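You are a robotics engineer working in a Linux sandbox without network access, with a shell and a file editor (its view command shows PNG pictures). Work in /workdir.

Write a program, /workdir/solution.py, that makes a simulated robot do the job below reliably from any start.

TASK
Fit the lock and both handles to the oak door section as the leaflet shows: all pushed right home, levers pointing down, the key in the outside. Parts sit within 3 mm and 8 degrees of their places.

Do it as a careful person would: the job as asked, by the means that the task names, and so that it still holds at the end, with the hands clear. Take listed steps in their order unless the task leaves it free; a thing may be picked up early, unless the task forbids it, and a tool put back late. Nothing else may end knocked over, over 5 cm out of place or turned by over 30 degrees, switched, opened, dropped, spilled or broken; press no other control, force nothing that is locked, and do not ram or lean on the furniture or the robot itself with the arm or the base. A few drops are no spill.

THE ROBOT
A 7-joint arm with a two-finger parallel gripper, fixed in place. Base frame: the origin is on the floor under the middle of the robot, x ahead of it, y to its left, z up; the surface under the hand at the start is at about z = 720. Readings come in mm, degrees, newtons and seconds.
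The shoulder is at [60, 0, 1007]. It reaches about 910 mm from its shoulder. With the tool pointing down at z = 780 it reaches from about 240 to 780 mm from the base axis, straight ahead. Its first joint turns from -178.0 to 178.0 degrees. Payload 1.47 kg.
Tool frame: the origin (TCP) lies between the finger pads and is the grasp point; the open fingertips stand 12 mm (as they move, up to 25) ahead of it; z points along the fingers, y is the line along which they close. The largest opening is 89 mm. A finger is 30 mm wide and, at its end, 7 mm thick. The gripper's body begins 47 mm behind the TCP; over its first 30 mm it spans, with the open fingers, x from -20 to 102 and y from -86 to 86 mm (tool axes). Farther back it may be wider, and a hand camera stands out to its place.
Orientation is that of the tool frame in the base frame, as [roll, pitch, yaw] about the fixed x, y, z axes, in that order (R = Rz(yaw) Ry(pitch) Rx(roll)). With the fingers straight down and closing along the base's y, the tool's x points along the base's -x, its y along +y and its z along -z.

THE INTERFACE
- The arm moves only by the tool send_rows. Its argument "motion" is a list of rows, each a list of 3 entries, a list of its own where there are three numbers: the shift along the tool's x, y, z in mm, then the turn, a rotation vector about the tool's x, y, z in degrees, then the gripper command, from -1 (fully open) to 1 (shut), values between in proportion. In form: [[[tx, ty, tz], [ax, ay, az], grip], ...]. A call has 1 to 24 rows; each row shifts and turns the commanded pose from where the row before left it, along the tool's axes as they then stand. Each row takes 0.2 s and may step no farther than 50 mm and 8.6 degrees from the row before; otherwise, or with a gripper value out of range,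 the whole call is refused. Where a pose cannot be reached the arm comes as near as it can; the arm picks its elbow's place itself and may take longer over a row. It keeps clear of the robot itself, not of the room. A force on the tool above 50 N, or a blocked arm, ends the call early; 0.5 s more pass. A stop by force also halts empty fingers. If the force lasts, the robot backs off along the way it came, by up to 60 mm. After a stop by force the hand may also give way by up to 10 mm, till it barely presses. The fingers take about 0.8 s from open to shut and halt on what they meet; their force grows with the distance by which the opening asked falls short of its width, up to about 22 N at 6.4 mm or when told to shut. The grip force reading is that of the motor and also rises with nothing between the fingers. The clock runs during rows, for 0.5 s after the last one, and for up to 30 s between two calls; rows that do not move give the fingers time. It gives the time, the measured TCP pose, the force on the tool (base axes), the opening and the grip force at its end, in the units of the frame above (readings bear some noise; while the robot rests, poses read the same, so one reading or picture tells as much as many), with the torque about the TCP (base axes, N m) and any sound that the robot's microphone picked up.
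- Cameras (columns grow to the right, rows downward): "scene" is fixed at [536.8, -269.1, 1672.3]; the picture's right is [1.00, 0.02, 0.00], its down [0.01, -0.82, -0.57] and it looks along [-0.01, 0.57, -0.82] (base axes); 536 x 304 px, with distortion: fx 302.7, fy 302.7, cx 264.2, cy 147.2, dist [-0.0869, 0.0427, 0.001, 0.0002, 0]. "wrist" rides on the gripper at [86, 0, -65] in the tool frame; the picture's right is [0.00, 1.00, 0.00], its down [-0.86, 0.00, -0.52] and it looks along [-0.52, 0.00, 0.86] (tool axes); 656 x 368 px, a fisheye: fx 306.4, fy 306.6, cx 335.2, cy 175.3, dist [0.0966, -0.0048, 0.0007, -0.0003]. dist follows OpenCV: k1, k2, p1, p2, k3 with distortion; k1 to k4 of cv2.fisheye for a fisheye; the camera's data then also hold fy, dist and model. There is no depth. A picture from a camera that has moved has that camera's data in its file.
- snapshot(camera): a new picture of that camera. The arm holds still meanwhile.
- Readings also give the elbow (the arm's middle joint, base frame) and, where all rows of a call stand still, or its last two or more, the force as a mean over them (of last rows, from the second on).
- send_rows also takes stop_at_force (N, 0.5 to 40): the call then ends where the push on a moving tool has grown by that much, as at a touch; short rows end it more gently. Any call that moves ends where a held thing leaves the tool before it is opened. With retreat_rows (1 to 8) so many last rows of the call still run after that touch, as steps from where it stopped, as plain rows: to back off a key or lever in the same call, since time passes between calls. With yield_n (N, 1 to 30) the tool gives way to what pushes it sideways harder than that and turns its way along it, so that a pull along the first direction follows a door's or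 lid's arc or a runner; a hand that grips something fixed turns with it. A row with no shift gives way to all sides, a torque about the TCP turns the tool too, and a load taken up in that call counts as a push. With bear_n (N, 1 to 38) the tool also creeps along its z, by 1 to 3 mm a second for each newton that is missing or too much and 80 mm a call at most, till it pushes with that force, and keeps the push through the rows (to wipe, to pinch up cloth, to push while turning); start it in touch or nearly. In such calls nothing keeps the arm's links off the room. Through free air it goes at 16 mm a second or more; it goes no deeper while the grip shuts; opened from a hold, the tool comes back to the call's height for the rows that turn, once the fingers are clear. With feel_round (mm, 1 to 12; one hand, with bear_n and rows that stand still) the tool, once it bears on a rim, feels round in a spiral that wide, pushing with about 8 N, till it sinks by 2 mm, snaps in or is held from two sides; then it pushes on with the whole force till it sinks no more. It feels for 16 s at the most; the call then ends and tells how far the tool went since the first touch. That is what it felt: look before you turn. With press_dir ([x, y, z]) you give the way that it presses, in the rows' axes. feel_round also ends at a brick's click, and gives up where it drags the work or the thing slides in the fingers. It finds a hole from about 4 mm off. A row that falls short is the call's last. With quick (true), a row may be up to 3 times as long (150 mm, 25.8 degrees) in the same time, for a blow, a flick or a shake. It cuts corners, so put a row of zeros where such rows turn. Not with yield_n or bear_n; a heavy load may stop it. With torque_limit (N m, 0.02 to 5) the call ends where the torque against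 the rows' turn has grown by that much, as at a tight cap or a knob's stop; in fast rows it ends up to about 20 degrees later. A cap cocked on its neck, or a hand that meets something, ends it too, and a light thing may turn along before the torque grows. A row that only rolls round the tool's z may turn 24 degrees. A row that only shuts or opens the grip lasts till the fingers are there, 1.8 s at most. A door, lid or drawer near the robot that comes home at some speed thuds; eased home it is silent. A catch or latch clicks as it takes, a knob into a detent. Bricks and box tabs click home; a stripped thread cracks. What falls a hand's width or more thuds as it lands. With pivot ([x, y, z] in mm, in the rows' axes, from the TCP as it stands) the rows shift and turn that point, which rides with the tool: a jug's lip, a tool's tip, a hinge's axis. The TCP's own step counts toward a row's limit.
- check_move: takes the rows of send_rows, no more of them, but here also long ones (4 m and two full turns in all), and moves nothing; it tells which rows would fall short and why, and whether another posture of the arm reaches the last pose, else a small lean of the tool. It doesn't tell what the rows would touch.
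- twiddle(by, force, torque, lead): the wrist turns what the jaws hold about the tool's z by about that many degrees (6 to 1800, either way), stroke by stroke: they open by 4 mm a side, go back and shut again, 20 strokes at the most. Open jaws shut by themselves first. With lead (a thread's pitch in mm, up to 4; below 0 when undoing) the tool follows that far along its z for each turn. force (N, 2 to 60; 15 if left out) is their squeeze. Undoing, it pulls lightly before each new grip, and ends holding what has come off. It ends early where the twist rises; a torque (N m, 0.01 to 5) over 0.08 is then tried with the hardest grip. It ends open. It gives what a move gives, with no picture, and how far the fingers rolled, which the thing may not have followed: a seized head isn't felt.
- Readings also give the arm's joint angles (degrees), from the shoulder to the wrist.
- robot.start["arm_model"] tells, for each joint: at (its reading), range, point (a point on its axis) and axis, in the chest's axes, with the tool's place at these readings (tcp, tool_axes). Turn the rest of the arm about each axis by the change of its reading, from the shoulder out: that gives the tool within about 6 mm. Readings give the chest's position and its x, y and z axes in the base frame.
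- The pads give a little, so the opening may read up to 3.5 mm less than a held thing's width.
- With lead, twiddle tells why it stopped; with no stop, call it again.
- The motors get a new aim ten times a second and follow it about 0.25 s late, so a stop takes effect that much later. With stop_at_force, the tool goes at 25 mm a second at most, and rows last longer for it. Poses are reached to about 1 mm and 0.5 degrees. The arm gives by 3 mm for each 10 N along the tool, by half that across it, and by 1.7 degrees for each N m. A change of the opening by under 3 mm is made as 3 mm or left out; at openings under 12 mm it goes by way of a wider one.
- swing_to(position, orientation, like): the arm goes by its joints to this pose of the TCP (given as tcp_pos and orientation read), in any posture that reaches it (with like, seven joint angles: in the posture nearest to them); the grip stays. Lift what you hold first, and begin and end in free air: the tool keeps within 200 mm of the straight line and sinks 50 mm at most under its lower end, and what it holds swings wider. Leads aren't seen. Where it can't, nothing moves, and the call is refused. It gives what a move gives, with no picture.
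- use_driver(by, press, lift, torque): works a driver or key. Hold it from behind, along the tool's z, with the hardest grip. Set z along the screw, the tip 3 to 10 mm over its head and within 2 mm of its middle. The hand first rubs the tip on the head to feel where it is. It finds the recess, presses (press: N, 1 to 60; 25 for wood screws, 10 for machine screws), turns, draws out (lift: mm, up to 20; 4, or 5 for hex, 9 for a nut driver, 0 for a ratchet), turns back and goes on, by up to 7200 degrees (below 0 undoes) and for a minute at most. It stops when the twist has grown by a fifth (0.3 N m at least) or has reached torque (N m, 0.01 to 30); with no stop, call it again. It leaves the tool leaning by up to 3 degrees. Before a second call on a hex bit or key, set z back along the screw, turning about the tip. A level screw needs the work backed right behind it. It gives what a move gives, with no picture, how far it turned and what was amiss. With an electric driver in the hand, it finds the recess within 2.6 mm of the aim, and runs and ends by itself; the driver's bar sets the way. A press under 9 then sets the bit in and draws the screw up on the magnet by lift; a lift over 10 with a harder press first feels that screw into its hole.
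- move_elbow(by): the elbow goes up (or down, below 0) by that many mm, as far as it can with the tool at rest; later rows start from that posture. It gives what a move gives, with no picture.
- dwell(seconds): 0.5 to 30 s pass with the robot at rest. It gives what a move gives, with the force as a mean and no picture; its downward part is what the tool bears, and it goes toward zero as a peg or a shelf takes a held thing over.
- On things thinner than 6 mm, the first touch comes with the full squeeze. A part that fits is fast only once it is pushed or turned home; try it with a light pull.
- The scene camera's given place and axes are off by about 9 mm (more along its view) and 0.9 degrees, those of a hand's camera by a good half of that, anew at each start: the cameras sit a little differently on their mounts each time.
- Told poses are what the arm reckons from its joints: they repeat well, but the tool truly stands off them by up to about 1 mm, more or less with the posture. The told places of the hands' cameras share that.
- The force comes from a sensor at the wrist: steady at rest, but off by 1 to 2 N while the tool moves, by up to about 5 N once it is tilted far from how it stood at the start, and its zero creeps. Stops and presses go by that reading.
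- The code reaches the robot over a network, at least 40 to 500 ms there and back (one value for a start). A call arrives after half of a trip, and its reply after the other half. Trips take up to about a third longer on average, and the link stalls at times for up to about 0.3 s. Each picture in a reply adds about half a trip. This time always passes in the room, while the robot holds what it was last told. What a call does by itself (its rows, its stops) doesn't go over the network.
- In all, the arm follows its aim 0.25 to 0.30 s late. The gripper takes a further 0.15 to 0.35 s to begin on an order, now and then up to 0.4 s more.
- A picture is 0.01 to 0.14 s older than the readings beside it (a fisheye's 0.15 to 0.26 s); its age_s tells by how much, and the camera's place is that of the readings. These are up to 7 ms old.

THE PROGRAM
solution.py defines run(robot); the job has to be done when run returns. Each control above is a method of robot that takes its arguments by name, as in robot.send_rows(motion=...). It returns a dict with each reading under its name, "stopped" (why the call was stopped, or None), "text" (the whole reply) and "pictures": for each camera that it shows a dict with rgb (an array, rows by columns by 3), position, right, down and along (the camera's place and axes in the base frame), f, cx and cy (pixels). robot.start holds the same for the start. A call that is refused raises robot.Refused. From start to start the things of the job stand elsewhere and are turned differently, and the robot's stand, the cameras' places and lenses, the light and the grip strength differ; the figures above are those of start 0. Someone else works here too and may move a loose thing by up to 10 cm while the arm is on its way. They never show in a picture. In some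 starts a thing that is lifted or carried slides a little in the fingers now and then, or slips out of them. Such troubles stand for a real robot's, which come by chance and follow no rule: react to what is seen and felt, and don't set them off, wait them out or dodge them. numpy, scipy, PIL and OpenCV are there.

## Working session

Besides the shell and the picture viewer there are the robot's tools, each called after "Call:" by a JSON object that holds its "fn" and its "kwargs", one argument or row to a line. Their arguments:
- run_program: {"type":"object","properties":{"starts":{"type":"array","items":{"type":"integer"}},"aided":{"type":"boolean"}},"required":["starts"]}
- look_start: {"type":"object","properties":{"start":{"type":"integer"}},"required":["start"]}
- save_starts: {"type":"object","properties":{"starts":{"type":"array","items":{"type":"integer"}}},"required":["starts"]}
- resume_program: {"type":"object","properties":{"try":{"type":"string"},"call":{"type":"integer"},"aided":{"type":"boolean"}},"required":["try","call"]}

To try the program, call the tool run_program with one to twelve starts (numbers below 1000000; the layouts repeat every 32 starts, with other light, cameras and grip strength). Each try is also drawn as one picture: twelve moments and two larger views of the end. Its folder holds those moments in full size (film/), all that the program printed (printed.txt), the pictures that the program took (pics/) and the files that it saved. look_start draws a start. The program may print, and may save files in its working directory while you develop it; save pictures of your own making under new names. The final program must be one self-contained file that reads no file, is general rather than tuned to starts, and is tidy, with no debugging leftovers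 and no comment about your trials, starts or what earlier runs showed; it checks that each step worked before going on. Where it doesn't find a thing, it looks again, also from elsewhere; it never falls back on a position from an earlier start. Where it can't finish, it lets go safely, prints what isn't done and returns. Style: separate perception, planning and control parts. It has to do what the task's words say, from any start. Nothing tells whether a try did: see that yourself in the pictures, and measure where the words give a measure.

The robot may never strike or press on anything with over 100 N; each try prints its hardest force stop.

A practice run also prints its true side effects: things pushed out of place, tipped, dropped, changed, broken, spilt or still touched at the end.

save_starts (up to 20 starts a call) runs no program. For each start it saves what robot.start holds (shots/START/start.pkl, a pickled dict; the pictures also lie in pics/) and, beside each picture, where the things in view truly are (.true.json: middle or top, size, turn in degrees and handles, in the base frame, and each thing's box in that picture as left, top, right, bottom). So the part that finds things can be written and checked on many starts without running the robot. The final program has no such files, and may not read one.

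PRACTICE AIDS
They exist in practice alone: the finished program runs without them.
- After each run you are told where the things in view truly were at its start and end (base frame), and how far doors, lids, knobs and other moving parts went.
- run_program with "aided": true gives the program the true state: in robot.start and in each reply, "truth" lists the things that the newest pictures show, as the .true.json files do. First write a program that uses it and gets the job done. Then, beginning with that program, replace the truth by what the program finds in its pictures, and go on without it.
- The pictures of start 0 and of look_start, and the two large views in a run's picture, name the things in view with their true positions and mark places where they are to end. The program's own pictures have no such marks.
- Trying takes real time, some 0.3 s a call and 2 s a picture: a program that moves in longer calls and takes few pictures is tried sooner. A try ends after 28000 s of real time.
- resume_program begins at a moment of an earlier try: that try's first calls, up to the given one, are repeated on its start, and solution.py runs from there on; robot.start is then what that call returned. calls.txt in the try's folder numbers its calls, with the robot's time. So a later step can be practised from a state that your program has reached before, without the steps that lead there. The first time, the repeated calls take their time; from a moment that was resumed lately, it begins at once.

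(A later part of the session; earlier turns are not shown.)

```bash
cd /workdir && cat t88.py; cat ov.py | head -80; cat src/debug.py
```

```text
from ov import *
run=sys.argv[1]; D=load_run(run); a,b=int(sys.argv[2]),int(sys.argv[3])
door=D['shots'][-1]['state']['items'][0][1]; rows=[]; last=None
lock=[x['centre'] for s in D['shots'] for x in s['truth'] if x['name']=='sash lock'][-1]
y=lambda x:round(float((np.array(x['centre'])-lock)@door[:3,1]),1)
for s in D['shots']:
    if a<=s['call']<=b:
        t=([y(x) for x in s['truth'] if x['name']=='square spindle'],sorted(y(x) for x in s['truth'] if x['name']=='steel lever' and abs(y(x))<100))
        if t!=last: rows.append((s['call'],f"[{s['call']}] TRUTH spindle {t[0]} levers {t[1]}")); last=t
for l in open(f'runs/{run}/log.txt'):
    if l[0]=='[' and a<=(c:=int(l[1:l.index(']')]))<=b and any(w in l for w in('==','lead','press','push','inspect','SETB','touch','aim','SLID')):
        import re
        rows.append((c,re.sub(r'(lock|cylind|keyhol|key|rose)[01] \S+ \S+ ','',l.rstrip())[:170]))
for c,l in sorted(rows,key=lambda r:r[0]): print(l)
from lab import *
from PIL import Image
kw_off=os.environ.get("OFF",0)
ALLK=(DOOR,)+BOARDS+LEAFLETS+PARTS
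def load_run(run):
    return pickle.load(open(f'runs/{run}/dev.pkl','rb'))
def shot(run,D,call,after=True):
    """picture at this call, scene as of the next picture (after) or before"""
    k=[s['call'] for s in D['shots']].index(call); s=D['shots'][k]
    st=D['shots'][k+1]['state'] if after and k+1<len(D['shots']) else s['state']
    sc=Scene()
    for kk,T,su,h in st['items']: i=Item(ALLK[kk],T); i.support=su; i.home=h; sc.items.append(i)
    sc.door=sc.items[0] if sc.items else None
    f=sorted(glob.glob(f'runs/{run}/pics/*_wrist.png'),key=lambda n:int(os.path.basename(n).split('_')[0])); f=f[len(f)-len(D['shots'])+k-int(kw_off):]
    p=Picture(dict(s,rgb=np.array(Image.open(f[0]).convert('RGB'))),s['T'],s['width'],Mount(st['mount']))
    part=None
    if s['held']:
        h=D['shots'][k+1]['held'] if after and k+1<len(D['shots']) and D['shots'][k+1]['held'] else s['held']
        part=sc.items[h[0]]; part.T=s['T']@h[1]
    return p,sc,part,s
if __name__=='__main__':
    run=sys.argv[1]; D=load_run(run); kw=dict(a.split('=') for a in sys.argv[2:] if '=' in a); ims=[]
    for c in [int(a) for a in sys.argv[2:] if '=' not in a]:
        p,sc,part,s=shot(run,D,c,kw.get('after','1')=='1')
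        crop=eval(kw.get('crop','None'))
        ims.append(draw(p,[] if 'plain' in kw else sc.items,float(kw.get('scale',1)),crop,label=c))
    n=int(kw.get('cols',2)); ims+=[0*ims[0]]*(-len(ims)%n)
    cv2.imwrite('ov.png',np.vstack([np.hstack(ims[i:i+n]) for i in range(0,len(ims),n)]))
def scene_at(D,call):
    st=D['states'][call]; sc=Scene(); sc.bench=st['bench']
    for kk,T,su,h in st['items']: i=Item(ALLK[kk],T); i.support=su; i.home=h; sc.items.append(i)
    sc.door=sc.items[0]; sc.put_up_walls()
    return sc,Planner(Kinematics(D['start']),Mount(st['mount']),sc),st


# ---------------- development harness ----------------
import pickle, time, base64, traceback, zlib
np.set_printoptions(suppress=True, linewidth=200, precision=1)
class Cap(Exception): pass
_print=print
def print(*a,**k):
    import sys
    if sys.exc_info()[0] is not None and sys.exc_info()[0] not in (Setback,Cap) and 'file' not in k: L('ERROR',traceback.format_exc())
    if 'file' in k or not a[0].startswith('Trying'): _print(*a,**k)
class G: capped=0; trace=None; calls=0; truth=[]; shots=[]; job=None; t0=0; log=None; clock=0; text=''
def L(*a):
    print(f'[{G.calls}]',*a,file=G.log,flush=True)
class Counting:
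    def __init__(s,r): s.r=r; s.start=r.start; s.Refused=r.Refused
    def __getattr__(s,n):
        f=getattr(s.r,n)
        def g(**k):
            if (G.clock>CAP or time.process_time()>1300) and not G.capped: G.capped=1; L('CAP'); raise Cap()
            rep=f(**k); G.calls+=1; G.clock=rep.get('clock',G.clock)
            if n=='snapshot':
                G.truth=rep.get('truth') or []; G.view={a:b for a,b in rep['pictures']['wrist'].items() if a!='rgb'}
            else:
                G.text=rep['text']; G.trace is not None and G.trace.append(f"{rep['tcp_pos'][2]%10:.1f}/{rep['wrist_force'][2]:.1f}"); ex=[l for l in G.text.split('\n') if any(w in l for w in('sound','hear','click','thud'))]
                if (rep['stopped'] and 'as much as was asked' not in rep['stopped']) or ex: L('   stop:',str(rep['stopped']).replace('stopped in ','').replace('the force on the tool changed by as much as was asked','F').replace('; the commanded pose now lies on the row\'s line, as far along as the tool got','')[:110],'F',np.array(rep['wrist_force']),ex)
            return rep
        return g
ALLK=(DOOR,)+BOARDS+LEAFLETS+PARTS
NAMES={'lock':'sash lock','cylinder':'lock cylinder','spindle':'square spindle','keyhole plate':'keyhole plate','rose':'lever rose','lever':'steel lever','key':'door key'}
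def terr(item):
    e=[item.centre-x['centre'] for x in G.truth if x['name']==NAMES.get(item.kind.name,item.kind.name)]
    return min(e,key=np.linalg.norm) if e else None
def tdepth(i):
    e=terr(Item(i.kind,G.job.scene.home_of(i))); return '' if e is None else f'{-e@G.job.scene.home_of(i)[:3,:3]@i.kind.entry:.1f}'
def state(job):
    sc=job.scene
    return dict(items=[(ALLK.index(i.kind),i.T,i.support,i.home) for i in sc.items],mount=job.arm.mount.T,opening=job.arm.opening,calls=G.calls,tool=job.arm.tool,lost=[(ALLK.index(i.kind),i.T,i.support,i.home) for i in sc.lost])
def wrapm(cls,name,before=None,after=None):
    f=getattr(cls,name)
    def g(*a,**k):
        t=time.process_time(); b=before(*a,**k) if before else None
        r=f(*a,**k)
        if after: after(r,b,time.process_time()-t,*a,**k)
        return r
    setattr(cls,name,g)
def dl(T): return apply(inv(G.job.scene.foot),T[:3,3]).round()
def desc(m):
    if m is None: return 'NONE'
    f=lambda s:f"{steepness(s.tool):.0f}/{wrap(heading(s.tool[:,0])-heading(s.tool[:3,3]-(60,0,0))):.0f} {s.cost:.1f}" if s else '-'
    if m.site is None: return f'CLEAR c{m.cost:.1f} take {f(m.take)}'
    return f"{'HOME%d'%m.site.home if m.site.home is not None else 'st'+str(dl(m.site.T))} c{m.cost:.1f} take {f(m.take)} leave {f(m.leave)} sh{m.leave.short:.0f}"
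def _pic(r,b,t,arm):
    if len(G.shots)%10==9: save()
    G.shots.append(dict(G.view,call=G.calls,q=arm.q,T=arm.tool,width=arm.width,truth=G.truth,state=state(G.job),held=G.job.load and G.job.load.part in G.job.scene.items and (G.job.scene.items.index(G.job.load.part),G.job.load.held)))
wrapm(Arm,'picture',None,_pic)
def _adv(job,part,*a):
    G.states[G.calls]=dict(state(job),bench=job.scene.bench); save()
    L(f'== {part.kind.name} at {dl(shift(part.centre))} clock {G.clock:.0f} cpu {time.process_time():.0f} wall {time.time()-G.t0:.0f}')
wrapm(Job,'advance',_adv)
wrapm(Job,'survey',None,lambda r,b,t,job:L('survey',f'door {job.scene.door.T[:3,3]} {job.scene.door.support:.2f}',' '.join(f'{i.kind.name[:4]} {i.support:.2f}' for i in job.scene.items[1:]),f'{t:.0f}s'))
wrapm(Scene,'review',lambda sc,*a:{i:i.T for i in sc.items},lambda r,b,t,sc,P,*a:L(' review',len(P),' '.join(f"{i.kind.name[:6]} {i.support:.2f} d{np.linalg.norm(apply(T,i.shape.centre)-i.centre):.1f}/{gap_between(T,i.T)[1]:.0f}"+(' GONE' if i not in sc.items else '') for i,T in b.items() if T is not i.T),f'{t:.0f}s'))
def allerr(i,P):
    e=[np.linalg.norm(i.centre-x['centre']) for s in G.shots[-len(P):] for x in s['truth'] if x['name']==NAMES.get(i.kind.name,i.kind.name)]
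    return min(e,default=-1)
wrapm(Scene,'find_missing',lambda sc,*a,**k:list(sc.items),lambda r,b,t,sc,P,*a,**k:L(' found',' '.join(f'{i.kind.name[:6]} {i.support:.2f} {dl(shift(i.centre))} up{i.T[2,:3].round(2)} e{allerr(i,P):.0f}' if i.kind in PARTS and k else i.kind.name[:4] for i in sc.items if i not in b),f'{t:.0f}s'))
wrapm(Scene,'seek',None,lambda r,b,t,sc,kind,spots,P,o,tumbled=False:tumbled and L('  tumbled',kind.name,len(spots),r and f'{r.support:.2f} e{allerr(r,P):.0f}',f'{t:.0f}s'))
wrapm(Scene,'find_hanging',None,lambda r,b,t,sc,p,P:(p.home is not None or p.kind is LOCK) and L('  hanging',p.kind.name,f'{p.support:.2f}',not sc.lacks(p.kind)))
wrapm(Planner,'clearing',None,lambda r,b,t,*a:L(' clearing',desc(r),f'{t:.0f}s'))
wrapm(Planner,'parking',None,lambda r,b,t,*a:L(' parking',desc(r),f'{t:.0f}s'))
wrapm(Job,'nudge',lambda job,p:L(' nudge',p.kind.name,dl(shift(p.centre))),lambda r,b,t,job,p:L(' nudged',dl(shift(p.centre)),f'{t:.0f}s'))
def _search(job,*a):
    G.states[G.calls]=dict(state(job),bench=job.scene.bench); save(); L('== search',[i.kind.name for i in job.scene.lost],[k.name for k in job.scene.missing()])
wrapm(Job,'search',_search)
wrapm(Planner,'next_move',None,lambda r,b,t,pl,part,grip=None,stops=2,at=None:at is None and L(' plan',desc(r),f'{t:.0f}s'))
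wrapm(Planner,'carry_on',None,lambda r,b,t,*a:L(' carry',desc(r)))
wrapm(Planner,'route',None,lambda r,b,t,*a:(r is None or t>2) and L(' route',r and len(r),f'{t:.0f}s','q',G.job.arm.q))
wrapm(Scene,'confirm',lambda sc,p,pic:p.T,lambda r,b,t,sc,p,pic:L(f' confirm {r}',untwist(inv(b)@p.T),'err',terr(p)))
def _see(r,b,t,ld,v):
    it=Item(ld.part.kind,G.job.arm.tool@ld.held); e=terr(it)
    L(f' held {ld.supports[-1]:.2f} w{G.job.arm.width:.1f}',untwist(inv(b)@ld.held),'err',None if e is None else e@G.job.scene.door.T[:3,:3],'SLID' if len(ld.views)==1 and len(ld.supports)>1 else '','DOUBT' if ld.in_doubt else '')
wrapm(Load,'see',lambda ld,v:ld.held,_see)
def _td(r,b,t,arm,reach,force):
    L(f'  touch {force}',None if r is None else f'{b[2,3]-r[2,3]:.2f}',' '.join(G.trace) if G.verbose>1 else ''); G.trace=None
def _td0(arm,*a): G.trace=[]; return arm.tool
wrapm(Arm,'touch_down',_td0,_td)
wrapm(Job,'aim',None,lambda r,b,t,job,site:L('  aim',(r-site.T)[:3,3]@job.scene.door.T[:3,:3],untwist(inv(site.T)@r)[3:]))
wrapm(Scene,'register',lambda sc,pic,base:pic.tool,lambda r,b,t,sc,pic,base:base is not None and G.verbose and L('  reg',(r-b)[:3,3]@sc.door.T[:3,:3]))
wrapm(Scene,'target',None,lambda r,b,t,sc,p,site,pic:p.kind.anchor and site.home is not None and L('  anchor',(r-site.T)[:3,3]@sc.door.T[:3,:3]))
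wrapm(Job,'lead',None,lambda r,b,t,job,T,site,short,*a:(abs(r-short)>0.8 or a[0]==1.2 or short==site.depth+4) and L(f'  lead {short:.1f} -> {r:.1f} F',job.arm.force@job.scene.door.T[:3,:3],'off',(T-site.T)[:3,3]@job.scene.door.T[:3,:3]))
wrapm(Job,'push',lambda job,p,w,f:L(' push',p.kind.name,f))
wrapm(Arm,'slide',None,lambda r,b,t,arm,goal,step,force=None:not r and not G.job.load and L(f'  slide stop {gap_between(arm.tool,goal)[0]:.1f} short F',arm.force@G.job.scene.door.T[:3,:3]))
wrapm(Arm,'press',lambda arm,*a:(arm.tool,arm.force),lambda r,b,t,arm,goal,force:L(f'  press {force} moved',(arm.tool-b[0])[:3,3]@G.job.scene.door.T[:3,:3],'left',(goal-arm.tool)[:3,3]@G.job.scene.door.T[:3,:3]))
wrapm(Job,'pick',None,lambda r,b,t,job,*a:L(' picked F',job.arm.force))
def _insp(r,b,t,sc,P):
    L(' inspect',len(P),' '.join(f"{i.kind.name[:6]}{i.home} {i.support:.2f} {untwist(inv(sc.home_of(i))@i.T)[:3]@i.kind.entry:.1f}({tdepth(i)})" for i,T in b.items() if T is not i.T),'PROUD',[p.kind.name for p in r],'LOST',[i.kind.name for i in b if i not in sc.items],f'{t:.0f}s')
wrapm(Scene,'inspect',lambda sc,*a:{i:i.T for i in sc.fitted()},_insp)
def _init(s,*a):
    Exception.__init__(s,*a); L('SETBACK',*a)
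Setback.__init__=_init
def save(): pickle.dump(dict(shots=G.shots,states=G.states,start=G.start),open('dev.pkl','wb'))
def run(robot):
    G.t0=time.time(); G.log=open('log.txt','w'); G.states={}; G.verbose=1; G.shots=[]; G.calls=0
    robot=Counting(robot)
    if RESUME:
        R=pickle.loads(zlib.decompress(base64.b64decode(RESUME))); robot.start=dict(robot.start,**R['start']); G.calls=R['calls']
    G.start={k:robot.start[k] for k in('arm_model','chest position')}; G.start['pictures']={'wrist':{k:v for k,v in robot.start['pictures']['wrist'].items() if k!='rgb'}}
    if RESUME and 'tcp_pos' not in robot.start: robot.start.update(robot.r.send_rows(motion=[[[0,0,0],[0,0,0],1-2*R['opening']/FULL_OPENING]]),pictures=G.start['pictures']); G.calls+=1
    job=G.job=Job(robot)
    if RESUME:
        sc=job.scene; job.arm.mount.T=R['mount']; job.arm.opening=R['opening']; sc.bench=R['bench']
        for k,T,s,h in R['items']: i=Item(ALLK[k],T); i.support=s; i.home=h; sc.items.append(i)
        for k,T,s,h in R.get('lost',[]): i=Item(ALLK[k],T); i.home=h; sc.lost.append(i)
        sc.door=sc.items[0]; sc.put_up_walls(); job.survey=lambda:None
    if STOP is not None:
        global STEPS
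        STEPS=STEPS[:STOP]
    try: job.run()
    except Exception: L(traceback.format_exc()); print(traceback.format_exc()[-200:])
    finally: L(f'END clock {G.clock:.0f} cpu {time.process_time():.0f} wall {time.time()-G.t0:.0f}'); save()
```

```bash
cd /workdir && cat src/plan.py
```

```text
# =============================================================================
# Planning: free paths, views, and how to move a part
# =============================================================================

ARM_RADIUS = 58.0
APPROACH = 60.0                     # length of the straight way to and from a grip
LEAST_GAP = 0.9
LONGEST_SWING = 50.0                # degrees, of any joint but the last
REGRIP_COST = 3.0
KEY_STAGE = 6.0                     # the cylinder may go along by so much and still bear its plate
OVERHANG = 6.0                      # of a part's leading end, when it is to touch the door's top


def raised(T, offset):
    """The pose moved by this offset in the base frame."""
    return shift(offset) @ T


def steepness(poses):
    """The angles between the tool's z and straight down."""
    return np.degrees(np.arccos(np.clip(-poses[..., 2, 2], -1, 1)))


def in_steps(A, B, length, angle):
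    """Poses from A, left out, to B in even steps that are no larger than these."""
    count = max(1, int(np.ceil(np.max(np.divide(gap_between(A, B), (length, angle))))))
    return [blend(A, B, k / count) for k in range(1, count + 1)]


def runs_to_ends(poses):
    """For each pose of a path, how far it is along the path from the start and from the end."""
    run = np.cumsum([0] + [np.dot(gap_between(A, B), (1, 1.5)) for A, B in zip(poses, poses[1:])])
    return run, run[-1] - run


def refined(poses, least):
    """The path in steps that shrink to this length towards its ends."""
    room = np.minimum(*runs_to_ends(poses))
    steps = least + 0.3 * np.minimum(room[:-1], room[1:])
    return poses[:1] + [T for A, B, step in zip(poses, poses[1:], steps) for T in in_steps(A, B, step, step / 1.5)]


def nudged(T, way, sideways, upwards, roll):
    """The pose moved across the way, and rolled about it."""
    about = frame(T[:3, 3], Z if abs(way[2]) < 0.7 else T[:3, 1], way)
    return about @ twist((upwards, sideways, 0, 0, 0, roll)) @ inv(about) @ T


class Leg:
    """A piece of a way: tool poses to follow and, if the arm may swing there instead, the posture at its end."""

    def __init__(self, poses, posture=None):
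        self.poses, self.posture = poses, posture


class Site:
    """A place for a part on a base, if any, reached straight along way; it meets something from depth short of it on."""

    def __init__(self, local, base=None, way=-Z, depth=0.0, cost=0.0, home=None):
        self.local, self.base, self.way, self.depth, self.cost, self.home = local, base, way, depth, cost, home

    @property
    def T(self):
        return self.local if self.base is None else self.base.T @ self.local

    @property
    def sideways(self):
        return abs(self.way[2]) < 0.7


class Stance:
    """The tool's pose where it takes or leaves a part, and the way by which the open hand comes or goes.

    A part that is taken comes free by the shift lift; one that is left is still short of its site by short.
    """

    def __init__(self, tool, away, opening, cost):
        self.tool, self.away, self.opening, self.cost, self.lift, self.short = tool, away, opening, cost, None, 0.0


class Move:
    """A part taken with a grip and left at a site, or just anywhere if that is None."""

    def __init__(self, grip, take, site, leave, cost):
        self.grip, self.take, self.site, self.leave, self.cost = grip, take, site, leave, cost


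class Planner:
    """Finds ways for the arm among the things of the scene."""

    def __init__(self, kinematics, mount, scene):
        self.kinematics, self.mount, self.scene = kinematics, mount, scene
        column = Shape().prism(arc((0, 0), 80, count=13)[:-1], -270, 80).prism(arc((0, 0), 175, count=13)[:-1], -400, -264)
        self.body = Thing(column, shift(kinematics.shoulder))

    def obstacles(self, *left_out):
        """All things but these, and the room where a part that was lost up at the door may have stayed."""
        ghosts = [item for item in self.scene.lost if self.scene.at_door(item) and item.centre[2] > self.scene.height + 100]
        return [*self.scene.without(*left_out), *self.scene.walls, *ghosts]

    def postures(self, poses, near=None):
        """Postures for the poses, and whether the arm takes them with ease."""
        q, reached = self.kinematics.inverse(np.array(poses), near)
        return q, reached & (q[:, 1] > -32) & (np.abs(q[:, 2]) < 60) & (q[:, 5] > 12) & (np.abs(q[:, 6]) < 170)

    def gap(self, tool, opening, obstacles, limit, load=None):
        """The least gap, up to limit, from the obstacles and the bench to the hand and its load."""
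        hand = Thing(hand_shape(round(opening)), tool)
        for thing in [hand] if load is None else [hand, Thing(load[0], tool @ load[1])]:
            limit = min(limit, apply(thing.T, thing.shape.outline)[:, 2].min() - self.scene.height)
            for obstacle in (*obstacles, self.body):
                limit = thing.clearance(obstacle, limit) if limit > -1 else limit
        return limit

    def arm_gap(self, q, obstacles, limit):
        """The least gap, up to limit, from the obstacles and the bench to the forearm in these postures."""
        joints = self.kinematics.forward(q)[1].swapaxes(0, 1)
        axis = np.r_[np.linspace(joints[3], joints[5], 9), np.linspace(joints[5], joints[6], 3)].reshape(-1, 3)
        gaps = [obstacle.distance(axis, ARM_RADIUS + limit + 1) for obstacle in obstacles]
        return min(limit, min([axis[:, 2].min() - self.scene.height, *gaps]) - ARM_RADIUS)

    def arm_is_free(self, poses, obstacles):
        q, reached = self.postures(poses)
        return reached.all() and self.arm_gap(q, obstacles, 0) >= 0

    # ---- paths ----

    def route(self, start, posture, goal, opening, obstacles, load=None):
        """Legs that lead freely from start, in this posture, to the goal; None if there are none."""
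        def room(poses):
            q, reached = self.kinematics.inverse(np.array(poses))
            return [self.arm_gap(q[k], obstacles, self.gap(T, opening, obstacles, 30, load)) if reached[k] else -9 for k, T in enumerate(poses)]

        end, reached = self.postures([goal])
        ways = itertools.tee(self.ways_up(start, goal, room)) if reached[0] else ()
        for caution, (rise, descent) in ((caution, pair) for caution, pairs in zip((1, 0.25), ways) for pair in pairs):
            tops, descent = np.array([rise[-1], descent[-1]]), descent[::-1]
            (first, last), reached = self.kinematics.inverse(tops, np.r_[[posture], end], tuck=(0, 0.3))
            if (reached[0] or gap_between(start, tops[0])[0] < 1) and (self.postures(tops[1:])[1][0] if caution == 1 else reached[1]):
                sweep = np.linspace(first, last, int(np.abs(last - first).max() / 4) + 2)
                poses = [*rise, *self.kinematics.forward(sweep)[0][1:-1], *descent]
                if self.is_free(poses, sweep, opening, obstacles, load, caution):
                    if load is None and len(sweep) > 5:
                        return self.legs(rise, sweep, descent, 10 * caution ** 0.5)
                    return [Leg(refined(poses, 10 * caution ** 0.5)[1:])]
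        return None

    def legs(self, rise, sweep, descent, step):
        """A way up, across and down as legs; the sweep is cut into swings so short that they hardly bulge."""
        across = [*self.kinematics.forward(sweep)[0][:-1], descent[0]]
        pieces = np.array_split(np.arange(1, len(sweep)), int(np.abs(sweep[-1] - sweep[0])[:6].max() / LONGEST_SWING) + 1)
        up, down = ([Leg(refined(poses, step)[1:])] if gap_between(poses[0], poses[-1])[0] > 1 else [] for poses in (rise, descent))
        return [*up, *(Leg([across[k] for k in piece], sweep[piece[-1]]) for piece in pieces), *down]

    def ways_up(self, start, goal, room):
        """Yield pairs of ways up from the start and the goal: straight, nearer to the robot, and to where there is most room.

        They lean evenly over their whole rise, or, the last ones, step aside early.
        """
        def inward(T, pull):
            outward = (T[:3, 3] - self.kinematics.shoulder) * (1, 1, 0)
            return -np.clip(np.linalg.norm(outward) - 420, 0, pull) * unit(outward)

        def roomiest(T, early):
            shares = np.array([0.05, 0.1, 0.2, 0.35, 0.5, 0.7])
            return max((0 * Z, *(70 * level(angle) for angle in range(0, 360, 45))), key=lambda lean: min(
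                room([raised(T, min(1, (10 if early else 1) * share) * lean + 200 * share * Z) for share in shares]) - 25 * shares))

        def way_up(T, lean, early, height):
            rise = max(0, height - T[2, 3])
            corners = [T, *[raised(T, lean + min(20, rise) * Z)][:early], raised(T, lean + rise * Z)]
            return [T, *(P for A, B in zip(corners, corners[1:]) for P in in_steps(A, B, 25, 6))]

        for pull, early in ((0, False), (70, False), (160, False), (None, False), (None, True)):
            leans = [roomiest(T, early) if pull is None else inward(T, pull) for T in (start, goal)]
            for height in self.scene.height + np.array([0, 130, 200, 270, 340, 420])[int(gap_between(start, goal)[0] > 100):]:
                yield [way_up(T, lean, early, height) for T, lean in zip((start, goal), leans)]

    def is_free(self, poses, sweep, opening, obstacles, load, caution):
        """Whether a path keeps clear of everything, the more so the farther it is from its ends."""
        q, reached = self.kinematics.inverse(np.array(poses))
        reached[0] = True
        if self.arm_gap(np.r_[q[reached], sweep], obstacles, 4) < self.arm_gap(np.r_[q[[0, -1]], sweep[:1]], obstacles, 6) - 2:
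            return False
        poses = refined(poses, 4)
        needs = np.clip(0.15 * caution * np.minimum(*runs_to_ends(poses)) - 1, -0.5, 20 * caution ** 0.5)
        order = np.argsort(np.arange(len(poses)) * 0.618 % 1)
        return all(self.gap(poses[k], opening, obstacles, needs[k], load) >= needs[k] for k in order)

    # ---- views ----

    def viewpoint(self, target, side, slant, distance):
        """The tool's pose from which the camera sees the target just clear of the fingers.

        The camera stands towards the heading side from the target, slant degrees off the vertical.
        """
        sight = self.mount.T[:3, :3] @ apply(turn(X, 8), Z)
        T = frame((0, 0, 0), level(side), -Z) @ turn(Y, np.degrees(np.arctan2(-sight[0], sight[2])) - slant)
        return raised(T, target - apply(T, self.mount.T[:3, 3] + distance * sight))

    def views(self, target, options, least_gap=25):
        """Of the options (side, slant, distance), in their order, the tool poses that are reached and free."""
        poses, obstacles = [self.viewpoint(target, *option) for option in options], self.obstacles()
        for T, q, reached in zip(poses, *self.postures(poses)):
            if reached and self.arm_gap(q, obstacles, self.gap(T, FULL_OPENING, obstacles, least_gap)) >= least_gap:
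                yield T

    def one_view_each(self, wishes):
        """For each (target, side, slant, distance) the view asked for, or one much like it."""
        changes = sorted(itertools.product((0, -20, 20), (0, -9, 9, -18, 18)), key=lambda change: np.abs(change) @ (1, 2.1))
        for target, side, slant, distance in wishes:
            yield from itertools.islice(self.views(target, [(side + a, slant + b, distance + 1.5 * abs(b)) for a, b in changes]), 1)

    def door_searches(self):
        """Rounds of views from high over the bench, each with the spots at which the door may stand."""
        base = self.kinematics.shoulder * (1, 1, 0) + BENCH_HEIGHT * Z
        spots = spots_round(base, 700)
        for sides in ((55, 25, -5), (-35, 10, 40, 80), (110, -65)):
            yield self.one_view_each((base + 500 * level(side), side, 2, 500) for side in sides), spots[cdist(spots, [base])[:, 0] > 300]

    def bench_views(self, round_number):
        """Three rows of views along the bench, the last one of what stands behind the door; they differ from round to round."""
        ahead, stagger = heading(self.scene.foot[:3, 0]), (0, 50, -50)[round_number % 3]
        rows = [(-70, y, 0, 14, 405) for y in (-340, -120, 120, 340)] + [(150, y, 0, -14, 405) for y in (340, 120, -120, -340)]
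        rows += [(300, y, 120, -28, 400) for y in (-220, 150) if round_number == 0]
        return self.one_view_each((apply(self.scene.foot, (x - abs(stagger), y + stagger, z)), ahead - stagger / 2, slant, distance)
                                  for x, y, z, slant, distance in rows)

    def door_views(self, sides):
        """Two close views of each of these sides of the door."""
        ahead = heading(self.scene.door.T[:3, 0])
        return self.one_view_each((apply(self.scene.door.T, (x, 30 * side, -50)), ahead + side * swing, slant, distance)
                                  for side in sides for x, swing, slant, distance in ((-10, 115, 32, 235), (10, 62, 50, 215)))

    def wide_views(self, centre):
        ahead = heading(centre - self.kinematics.shoulder)
        return self.one_view_each((centre, ahead + swing, slant, 390) for swing, slant in ((-70, 18), (0, -10), (70, 18)))

    def views_round(self, item, count):
        """Tool poses for close looks at the item from different sides."""
        options = itertools.product(range(0, 360, 30), (-25, -5, 15, 35), (200, 270))
        points, others = apply(item.T, item.shape.points), self.scene.without(item)
        poses = list(self.views(item.centre, list(options), 35))
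        eyes = np.array([apply(T, self.mount.T[:3, 3]) for T in poses]).reshape(-1, 3)
        shown = np.array([1 - np.any([other.hides(eye, points) for other in others], 0).mean() for eye in eyes])
        worth, chosen = 3 * shown - np.linalg.norm(eyes - item.centre, axis=1) / 200 - steepness(np.reshape(poses, (-1, 4, 4))) / 100, []
        for _ in range(min(count, len(poses))):
            spread = cdist(unit(eyes - item.centre), unit(eyes[chosen] - item.centre)).min(1, initial=0.9)
            chosen.append(np.argmax(worth + 2 * spread))
        return sorted((poses[k] for k in chosen), key=lambda T: wrap(heading(T[:, 0]) - heading(item.centre)))

    # ---- moving parts ----

    def stance(self, tool, part, width, openings, obstacles):
        """The best way for the open hand to or from a part that it holds with the tool at this pose."""
        def room(T, opening, limit):
            return Thing(hand_shape(round(opening)), T).clearance(part, self.gap(T, opening, obstacles, limit)) if limit > LEAST_GAP else 0

        tight, best = self.gap(tool, width, obstacles, 4), None
        aways = [(-tool[:3, 2], 0), (Z, 0.05), *((tool[:3, :3] @ unit(lean - 4.5 * Z), 0.6) for lean in (X, -X, Y, -Y))]
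        for opening in np.minimum(openings, FULL_OPENING):
            near = room(tool, opening, tight)
            for away, cost in aways if near > LEAST_GAP else ():
                poses, gap = [raised(tool, length * away) for length in (0, 8, 20, 38, APPROACH)], near
< truncated lines 265-315 >
...ess(tools) < 100), (steepness(tools) / 45) ** 2 + (130 - wrist).clip(0) / 20, np.inf)

    def grips(self, part):
        """The part's grips, but for those much like the ones that have just failed."""
        return [grip for grip in FITTINGS[part.kind].grips
                if all(np.trace(grip.tool.T[:3, :3] @ failed.tool[:3, :3]) < 2.85 for failed in part.failed[-2:])]

    def grip_costs(self, part, grips):
        tools, widths = np.array([grip.tool for grip in grips]), np.array([grip.width for grip in grips])
        return np.array([grip.cost for grip in grips]) + (0 if part is None else self.strain(part.T @ tools, widths))

    def pairs(self, part, sites, grips, take):
        """Yield (least cost, site, grip) for all that the arm reaches, the cheapest first; the part is None if it is held."""
        costs = self.grip_costs(part, grips)
        grips, costs = list(itertools.compress(grips, np.isfinite(costs))), costs[np.isfinite(costs)]
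        tools, widths = np.reshape([grip.tool for grip in grips], (-1, 4, 4)), np.array([grip.width for grip in grips])
        ends = np.array([site.T @ tools for site in sites])
        costs = np.array([costs + site.cost + self.strain(poses, widths) for site, poses in zip(sites, ends)])
        costs[np.einsum("sgij,j,si->sg", ends[..., :3, :3], self.mount.T[:3, 3], [site.way for site in sites]) > 20] = np.inf
        order = np.transpose(np.unravel_index(np.argsort(costs, None)[:np.isfinite(costs).sum()], costs.shape))
        possible, known = np.ones(len(grips), bool), np.full(len(grips), part is None)
        while len(order := order[possible[order[:, 1]]]):
            new = np.unique(order[:100, 1][~known[order[:100, 1]]])
            if len(new):
                possible[new], known[new] = self.postures(part.T @ tools[new])[1], True
                continue
            batch, order = order[:100], order[100:]
            for s, k in batch[self.postures(ends[batch[:, 0], batch[:, 1]])[1]]:
                possible[k] = part is None or take(grips[k]) is not None
                yield costs[s, k], sites[s], grips[k] if possible[k] else None

    def best_move(self, part, sites, grips, obstacles, held, rivals, onward=lambda site: 0):
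        """The cheapest of the first few ways to bring the part to one of the sites; onward tells the cost from a site on."""
        lifts = [] if held else self.lifts(part, obstacles)
        take = lru_cache(None)(lambda grip: None if held else self.taking(part, grip, lifts, obstacles))
        moves, rests, pairs = [], {}, self.pairs(None if held else part, sites, grips, take) if sites and grips else ()
        for cost, site, grip in itertools.islice(pairs, 2500 if rivals == 1 else 12000):
            if len(moves) >= rivals or len(rests) > 24:
                break
            if grip and np.isfinite(rests.get(site, 0)):
                leave = self.leaving(part.kind, grip, site, obstacles)
                if leave and site not in rests:
                    rests[site] = onward(site)
                if leave and np.isfinite(rests[site]):
                    moves.append(Move(grip, take(grip), site, leave, cost + leave.cost + rests[site] + (0 if held else take(grip).cost)))
        return min(moves, key=lambda move: move.cost, default=None)

    def homes(self, kind):
        """The sites in the door that still lack a part of this kind."""
        door, taken = self.scene.door, [item.home for item in self.scene.of(kind)]
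        return [Site(home @ twin, door, sign * (door.T @ home)[:3, :3] @ kind.entry, FITTINGS[kind].depth, home=k)
                for k, home in enumerate(self.scene.homes(kind)) if k not in taken
                for twin in kind.twins for sign in (1, -1)[:1 + kind.through]]

    def entered(self, part):
        """The home that the part has begun to go into, or None."""
        return next((site.home for site in self.homes(part.kind) if np.all(np.less(gap_between(site.T, part.T), (site.depth, 6)))), None)

    def vacant(self, part, sites):
        others = [other for other in self.scene.without(part) if other.kind in PARTS + LEAFLETS and other.home is None]
        return [site for site in sites if all(Thing(part.shape, site.T).clearance(other, 6) >= 6 for other in others)]

    def bench_sites(self, part, attitudes):
        """Sites at free spots of the bench; the later spots and attitudes count for less."""
        return self.vacant(part, [Site(shift(spot) @ T, cost=0.1 * n + 0.3 * (k // 2))
                                  for n, spot in enumerate(self.scene.free_spots(part, 3))
                                  for k, attitude in enumerate(attitudes) for T in resting(part.shape, [attitude], 30)])

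    def stations(self, part):
        """Sites where the part can be set down to be taken anew, this time as it has to be held."""
        kind, sites = part.kind, []
        if kind.wheel:
            lying, standing = kind.attitudes[:kind is PLATE], [turn(Y, facets * FACET) for facets in (0, -1, 1, -2, 2)]
            return self.bench_sites(part, [attitude @ twin for attitude in (*lying, *standing) for twin in kind.twins])
        if kind not in (LOCK, LEVER):
            return self.open_sites(part)
        for board in self.scene.of(*BOARDS):
            sites += [Site(T, board, depth=58 if kind is LEVER else 28) for T in board.kind.holders.get(kind, ())]
        if kind is LOCK and not self.scene.fitted():
            sites += [Site(shift(0, 0, 6.5) @ turn(Z, a) @ turn(X, b) @ shift(0, 0, 35), self.scene.door, cost=1.0)
                      for a in (0, 180) for b in (-90, 90)]
        return self.vacant(part, sites)

    def open_sites(self, part):
        """Sites where the part would lie much as it does now, but with room all round. A plate is laid flat, lest it roll off."""
        steady = part.kind.attitudes[:1] if part.kind is PLATE else part.kind.attitudes
        attitudes = {tuple(T[2].round(2) + 0): T for T in (attitude @ twin for attitude in steady for twin in part.kind.twins)}
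        return self.bench_sites(part, sorted(attitudes.values(), key=lambda T: -T[2, :3] @ part.T[2, :3])[:2])

    def next_move(self, part, grip=None, stops=2, at=None):
        """The part's next move on its way into the door, with so many stops at most; None if there is none.

        grip is the one in which it is held by now; at is a pose for a rough plan from there.
        """
        held, start, obstacles = grip is not None, part if at is None else Item(part.kind, at), self.obstacles(part)
        grips, rough = [grip] if held else self.grips(start), at is not None
        move = self.best_move(start, self.vacant(part, self.homes(part.kind)), [grip for grip in grips if grip.exact], obstacles, held, 1 if rough else 30)
        for later, sites in enumerate((self.stations, self.open_sites)[:stops]):
            def onward(site):
                rest = self.next_move(part, None, later, site.T)
                return np.inf if rest is None else rest.cost + REGRIP_COST

            if move is None or move.cost > (2 * later + 1) * (REGRIP_COST + 2):
                detour = self.best_move(start, sites(part), grips, obstacles, held, 1 if rough else (8, 2)[later], onward)
                move = min(filter(None, (move, detour)), key=lambda move: move.cost, default=None)
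        return move

    def carry_on(self, part, grip, move):
        """The move as planned, with the grip as it has turned out; failing that, a new one."""
        obstacles = self.obstacles(part)
        return self.best_move(part, [move.site], [grip], obstacles, True, 1) or self.next_move(part, grip)

    def clearing(self, part, way=0 * Z):
        """A move that merely takes the part, once shifted this way, with any grip that serves; None if there is none."""
        grips, obstacles, part = self.grips(part), self.obstacles(part), Item(part.kind, raised(part.T, way))
        costs, lifts = self.grip_costs(part, grips), self.lifts(part, obstacles)
        order = np.argsort(costs)[:np.isfinite(costs).sum()]
        for k in order[self.postures([part.T @ grips[k].tool for k in order])[1]] if len(order) else ():
            if take := self.taking(part, grips[k], lifts, obstacles):
                return Move(grips[k], take, None, None, costs[k])
        return None

    def parking(self, part, grip, in_doubt):
        """A move that leaves the held part where it stands or lies securely, or None."""
        sites = self.open_sites(part) + ([] if in_doubt else self.stations(part))
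        return self.best_move(part, sites, [grip], self.obstacles(part), True, 8)

    def ways_out(self, part):
        """Level shifts by which the part can slide to where it has more room; first those after which it can be taken."""
        obstacles, outline, middle = self.obstacles(part), apply(part.T, part.shape.outline[::3]), part.centre
        walls = np.concatenate([apply(other.T, other.shape.outline) for other in obstacles])
        walls = walls[walls[:, 2] > outline[:, 2].min() + 3]
        least = min(part.clearance(other, 0) for other in obstacles) - 1

        def worth(way):
            gaps = cdist((outline + way)[:, :2], walls[:, :2]) - 0.15 * (walls[:, 2] - middle[2]).clip(0)
            room = min(gaps.min(), 30) + min(self.scene.inland(middle + way) - 80, 0)
            return room - 0.1 * np.linalg.norm(way) - 0.3 * max(0, abs(np.linalg.norm((middle + way)[:2]) - 530) - 170)

        ways = sorted((length * level(angle) for length in (25, 45, 80, 120) for angle in range(0, 360, 20)), key=worth, reverse=True)
        farthest = max(720, np.linalg.norm(middle[:2]))
        free = (way for way in ways if np.linalg.norm((middle + way)[:2]) < farthest
                and all(Thing(part.shape, raised(part.T, share * way + Z)).clearance(other, 0) >= least
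                        for share in (0.1, 0.25, 0.5, 0.75, 1) for other in obstacles))
        return sorted(itertools.islice(free, 20), key=lambda way: self.clearing(part, way) is None)

    def nudges(self, part, ways, on_top):
        """Yield (tool pose, shift) for pushing the part one of these ways with the shut fingers, or for dragging it by its top."""
        obstacles, spheres = self.obstacles(part), part.shape.spheres
        middle = apply(part.T, spheres[np.argmax(spheres[:, 3]), :3]) * (1, 1, 0)
        outline, headings = apply(part.T, part.shape.outline), []
        leans = [-Z, *(lean * level(heading(middle) + angle) - Z for lean in (0.3, 0.7) for angle in range(0, 360, 45))]
        for way in ways:
            ahead, aside = unit(way), np.cross(Z, unit(way))
            if any(ahead @ earlier > 0.8 for earlier in headings):
                continue
            lane = outline[np.abs((outline - middle) @ aside) < PAD_HALF]
            rear, low, top = ((lane - middle) @ ahead).min(), lane[:, 2].min(), lane[:, 2].max()
            tips = ([middle + offset + top * Z for offset in (0 * Z, 7 * ahead, 7 * aside, -7 * aside)] if on_top else
                    [middle + (rear - back) * ahead + height * Z for height in np.linspace(low + 2, top - 4, 3) for back in (10, 18)])
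            starts = [frame(tip - fingertip(0) * unit(lean), x, lean) for tip in tips for lean in leans for x in (aside, -aside, ahead, -ahead)]
            starts, shove = [raised(T, (PAD_HALF * abs(T[2, 0]) + 7.5 * abs(T[2, 1])) * Z) for T in starts], way + 8 * (not on_top) * ahead
            for T in itertools.compress(starts, self.postures(starts)[1] & self.postures([raised(T, shove) for T in starts])[1]):
                poses = [raised(T, offset) for offset in (0 * Z, shove / 2, shove, 25 * Z, APPROACH * Z, shove + APPROACH * Z)]
                if (all(self.gap(P, 0, obstacles, 1) >= 1 for P in poses) and self.arm_is_free(poses[::2], obstacles)
                        and (on_top or all(Thing(hand_shape(0), P).clearance(part, 1) >= 1 for P in (T, poses[3])))):
                    headings.append(ahead)
                    yield T, shove
                    break

    def over_free_spots(self, part, held, opening):
        """Poses of the tool that hold the part a little over free spots of the bench, first those from which it has the least to fall."""
        def lowest(T):
            return apply(T @ held, part.shape.outline)[:, 2].min()

        leans = [turn(X, 180) @ turn(Y, angle) for angle in (0, -20, 20, -40, 40, -60, 60)]
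        leans = [T for T in leans if apply(T, hand_shape(round(opening + 12)).outline)[:, 2].min() > lowest(T) + 3] or leans[:1]
        leans.sort(key=lambda T: apply(T @ held, part.shape.centre)[2] - lowest(T) + steepness(T) / 6)
        for lean, spot, swing in itertools.product(leans, self.scene.free_spots(part, 3), (0, 60, -60, 120, -120)):
            T = turn(Z, heading(spot) + swing) @ lean
            T = raised(T, spot - np.r_[apply(T @ held, part.shape.centre)[:2], lowest(T)])
            if self.arm_is_free([T], self.obstacles(part)):
                yield raised(T, APPROACH * Z)

    def soundings(self, kind, site):
        """Poses of the part with its leading end, or each peg in turn, on the door's top; with each, the point that touches."""
        fitting, door = FITTINGS[kind], self.scene.door.T
        up, across = door[:3, 2], np.cross(site.way, door[:3, 2])
        for side in (-1, 1) if fitting.pegs else (0,):
            foot = side * fitting.pegs * across - OVERHANG / 2 * site.way
            point = apply(inv(site.T), site.T[:3, 3] + fitting.front * site.way - fitting.sole * up + foot)
            T = nudged(site.T, site.way, 0, 0, 8 * side)
            yield raised(T, door[:3, 3] + (OVERHANG - 22) * site.way + foot - apply(T, point)), point

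    def pushing(self, part, way):
        """The opening, and the tool's poses over, before and at the end of a push that brings the part home.

        A lever hangs on the spindle so that it takes that along; if it is to slide farther on, a push that rises lifts it free.
        The key, which may bind in the cylinder, goes by stages.
        """
        fitting, home = FITTINGS[part.kind], self.scene.home_of(part)
        slack = max(0, self.scene.shortfall(part) - KEY_STAGE) if part.kind is KEY else self.scene.slack(part)
        back = apply(home, fitting.back * (1, np.sign(way @ home[:3, 1]) if part.kind.through else 1, 1))
        tip, run = fingertip(fitting.straddle), max((home - part.T)[:3, 3] @ way, 0) + (4 if part.kind is LEVER else 8)
        if part.kind is LOCK:
            end = frame(back + tip * Z, home[:3, 0] + home[:3, 1], -Z)
        else:
            end = frame(back - PAD_HALF * way + (tip - 5) * Z, -way, -Z)
        rise = 0.15 if self.scene.unfitted(LEVER) else min(1.5, 20 / run)
        course = way + (part.kind is LEVER and not slack and part not in self.scene.fully_on) * rise * Z
        start, beyond = raised(end, -run * course), 0 if slack or part.kind.through or part.kind is KEY else 3
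        return fitting.straddle, raised(start, 45 * Z), start, raised(end, (beyond - slack) * course)
```

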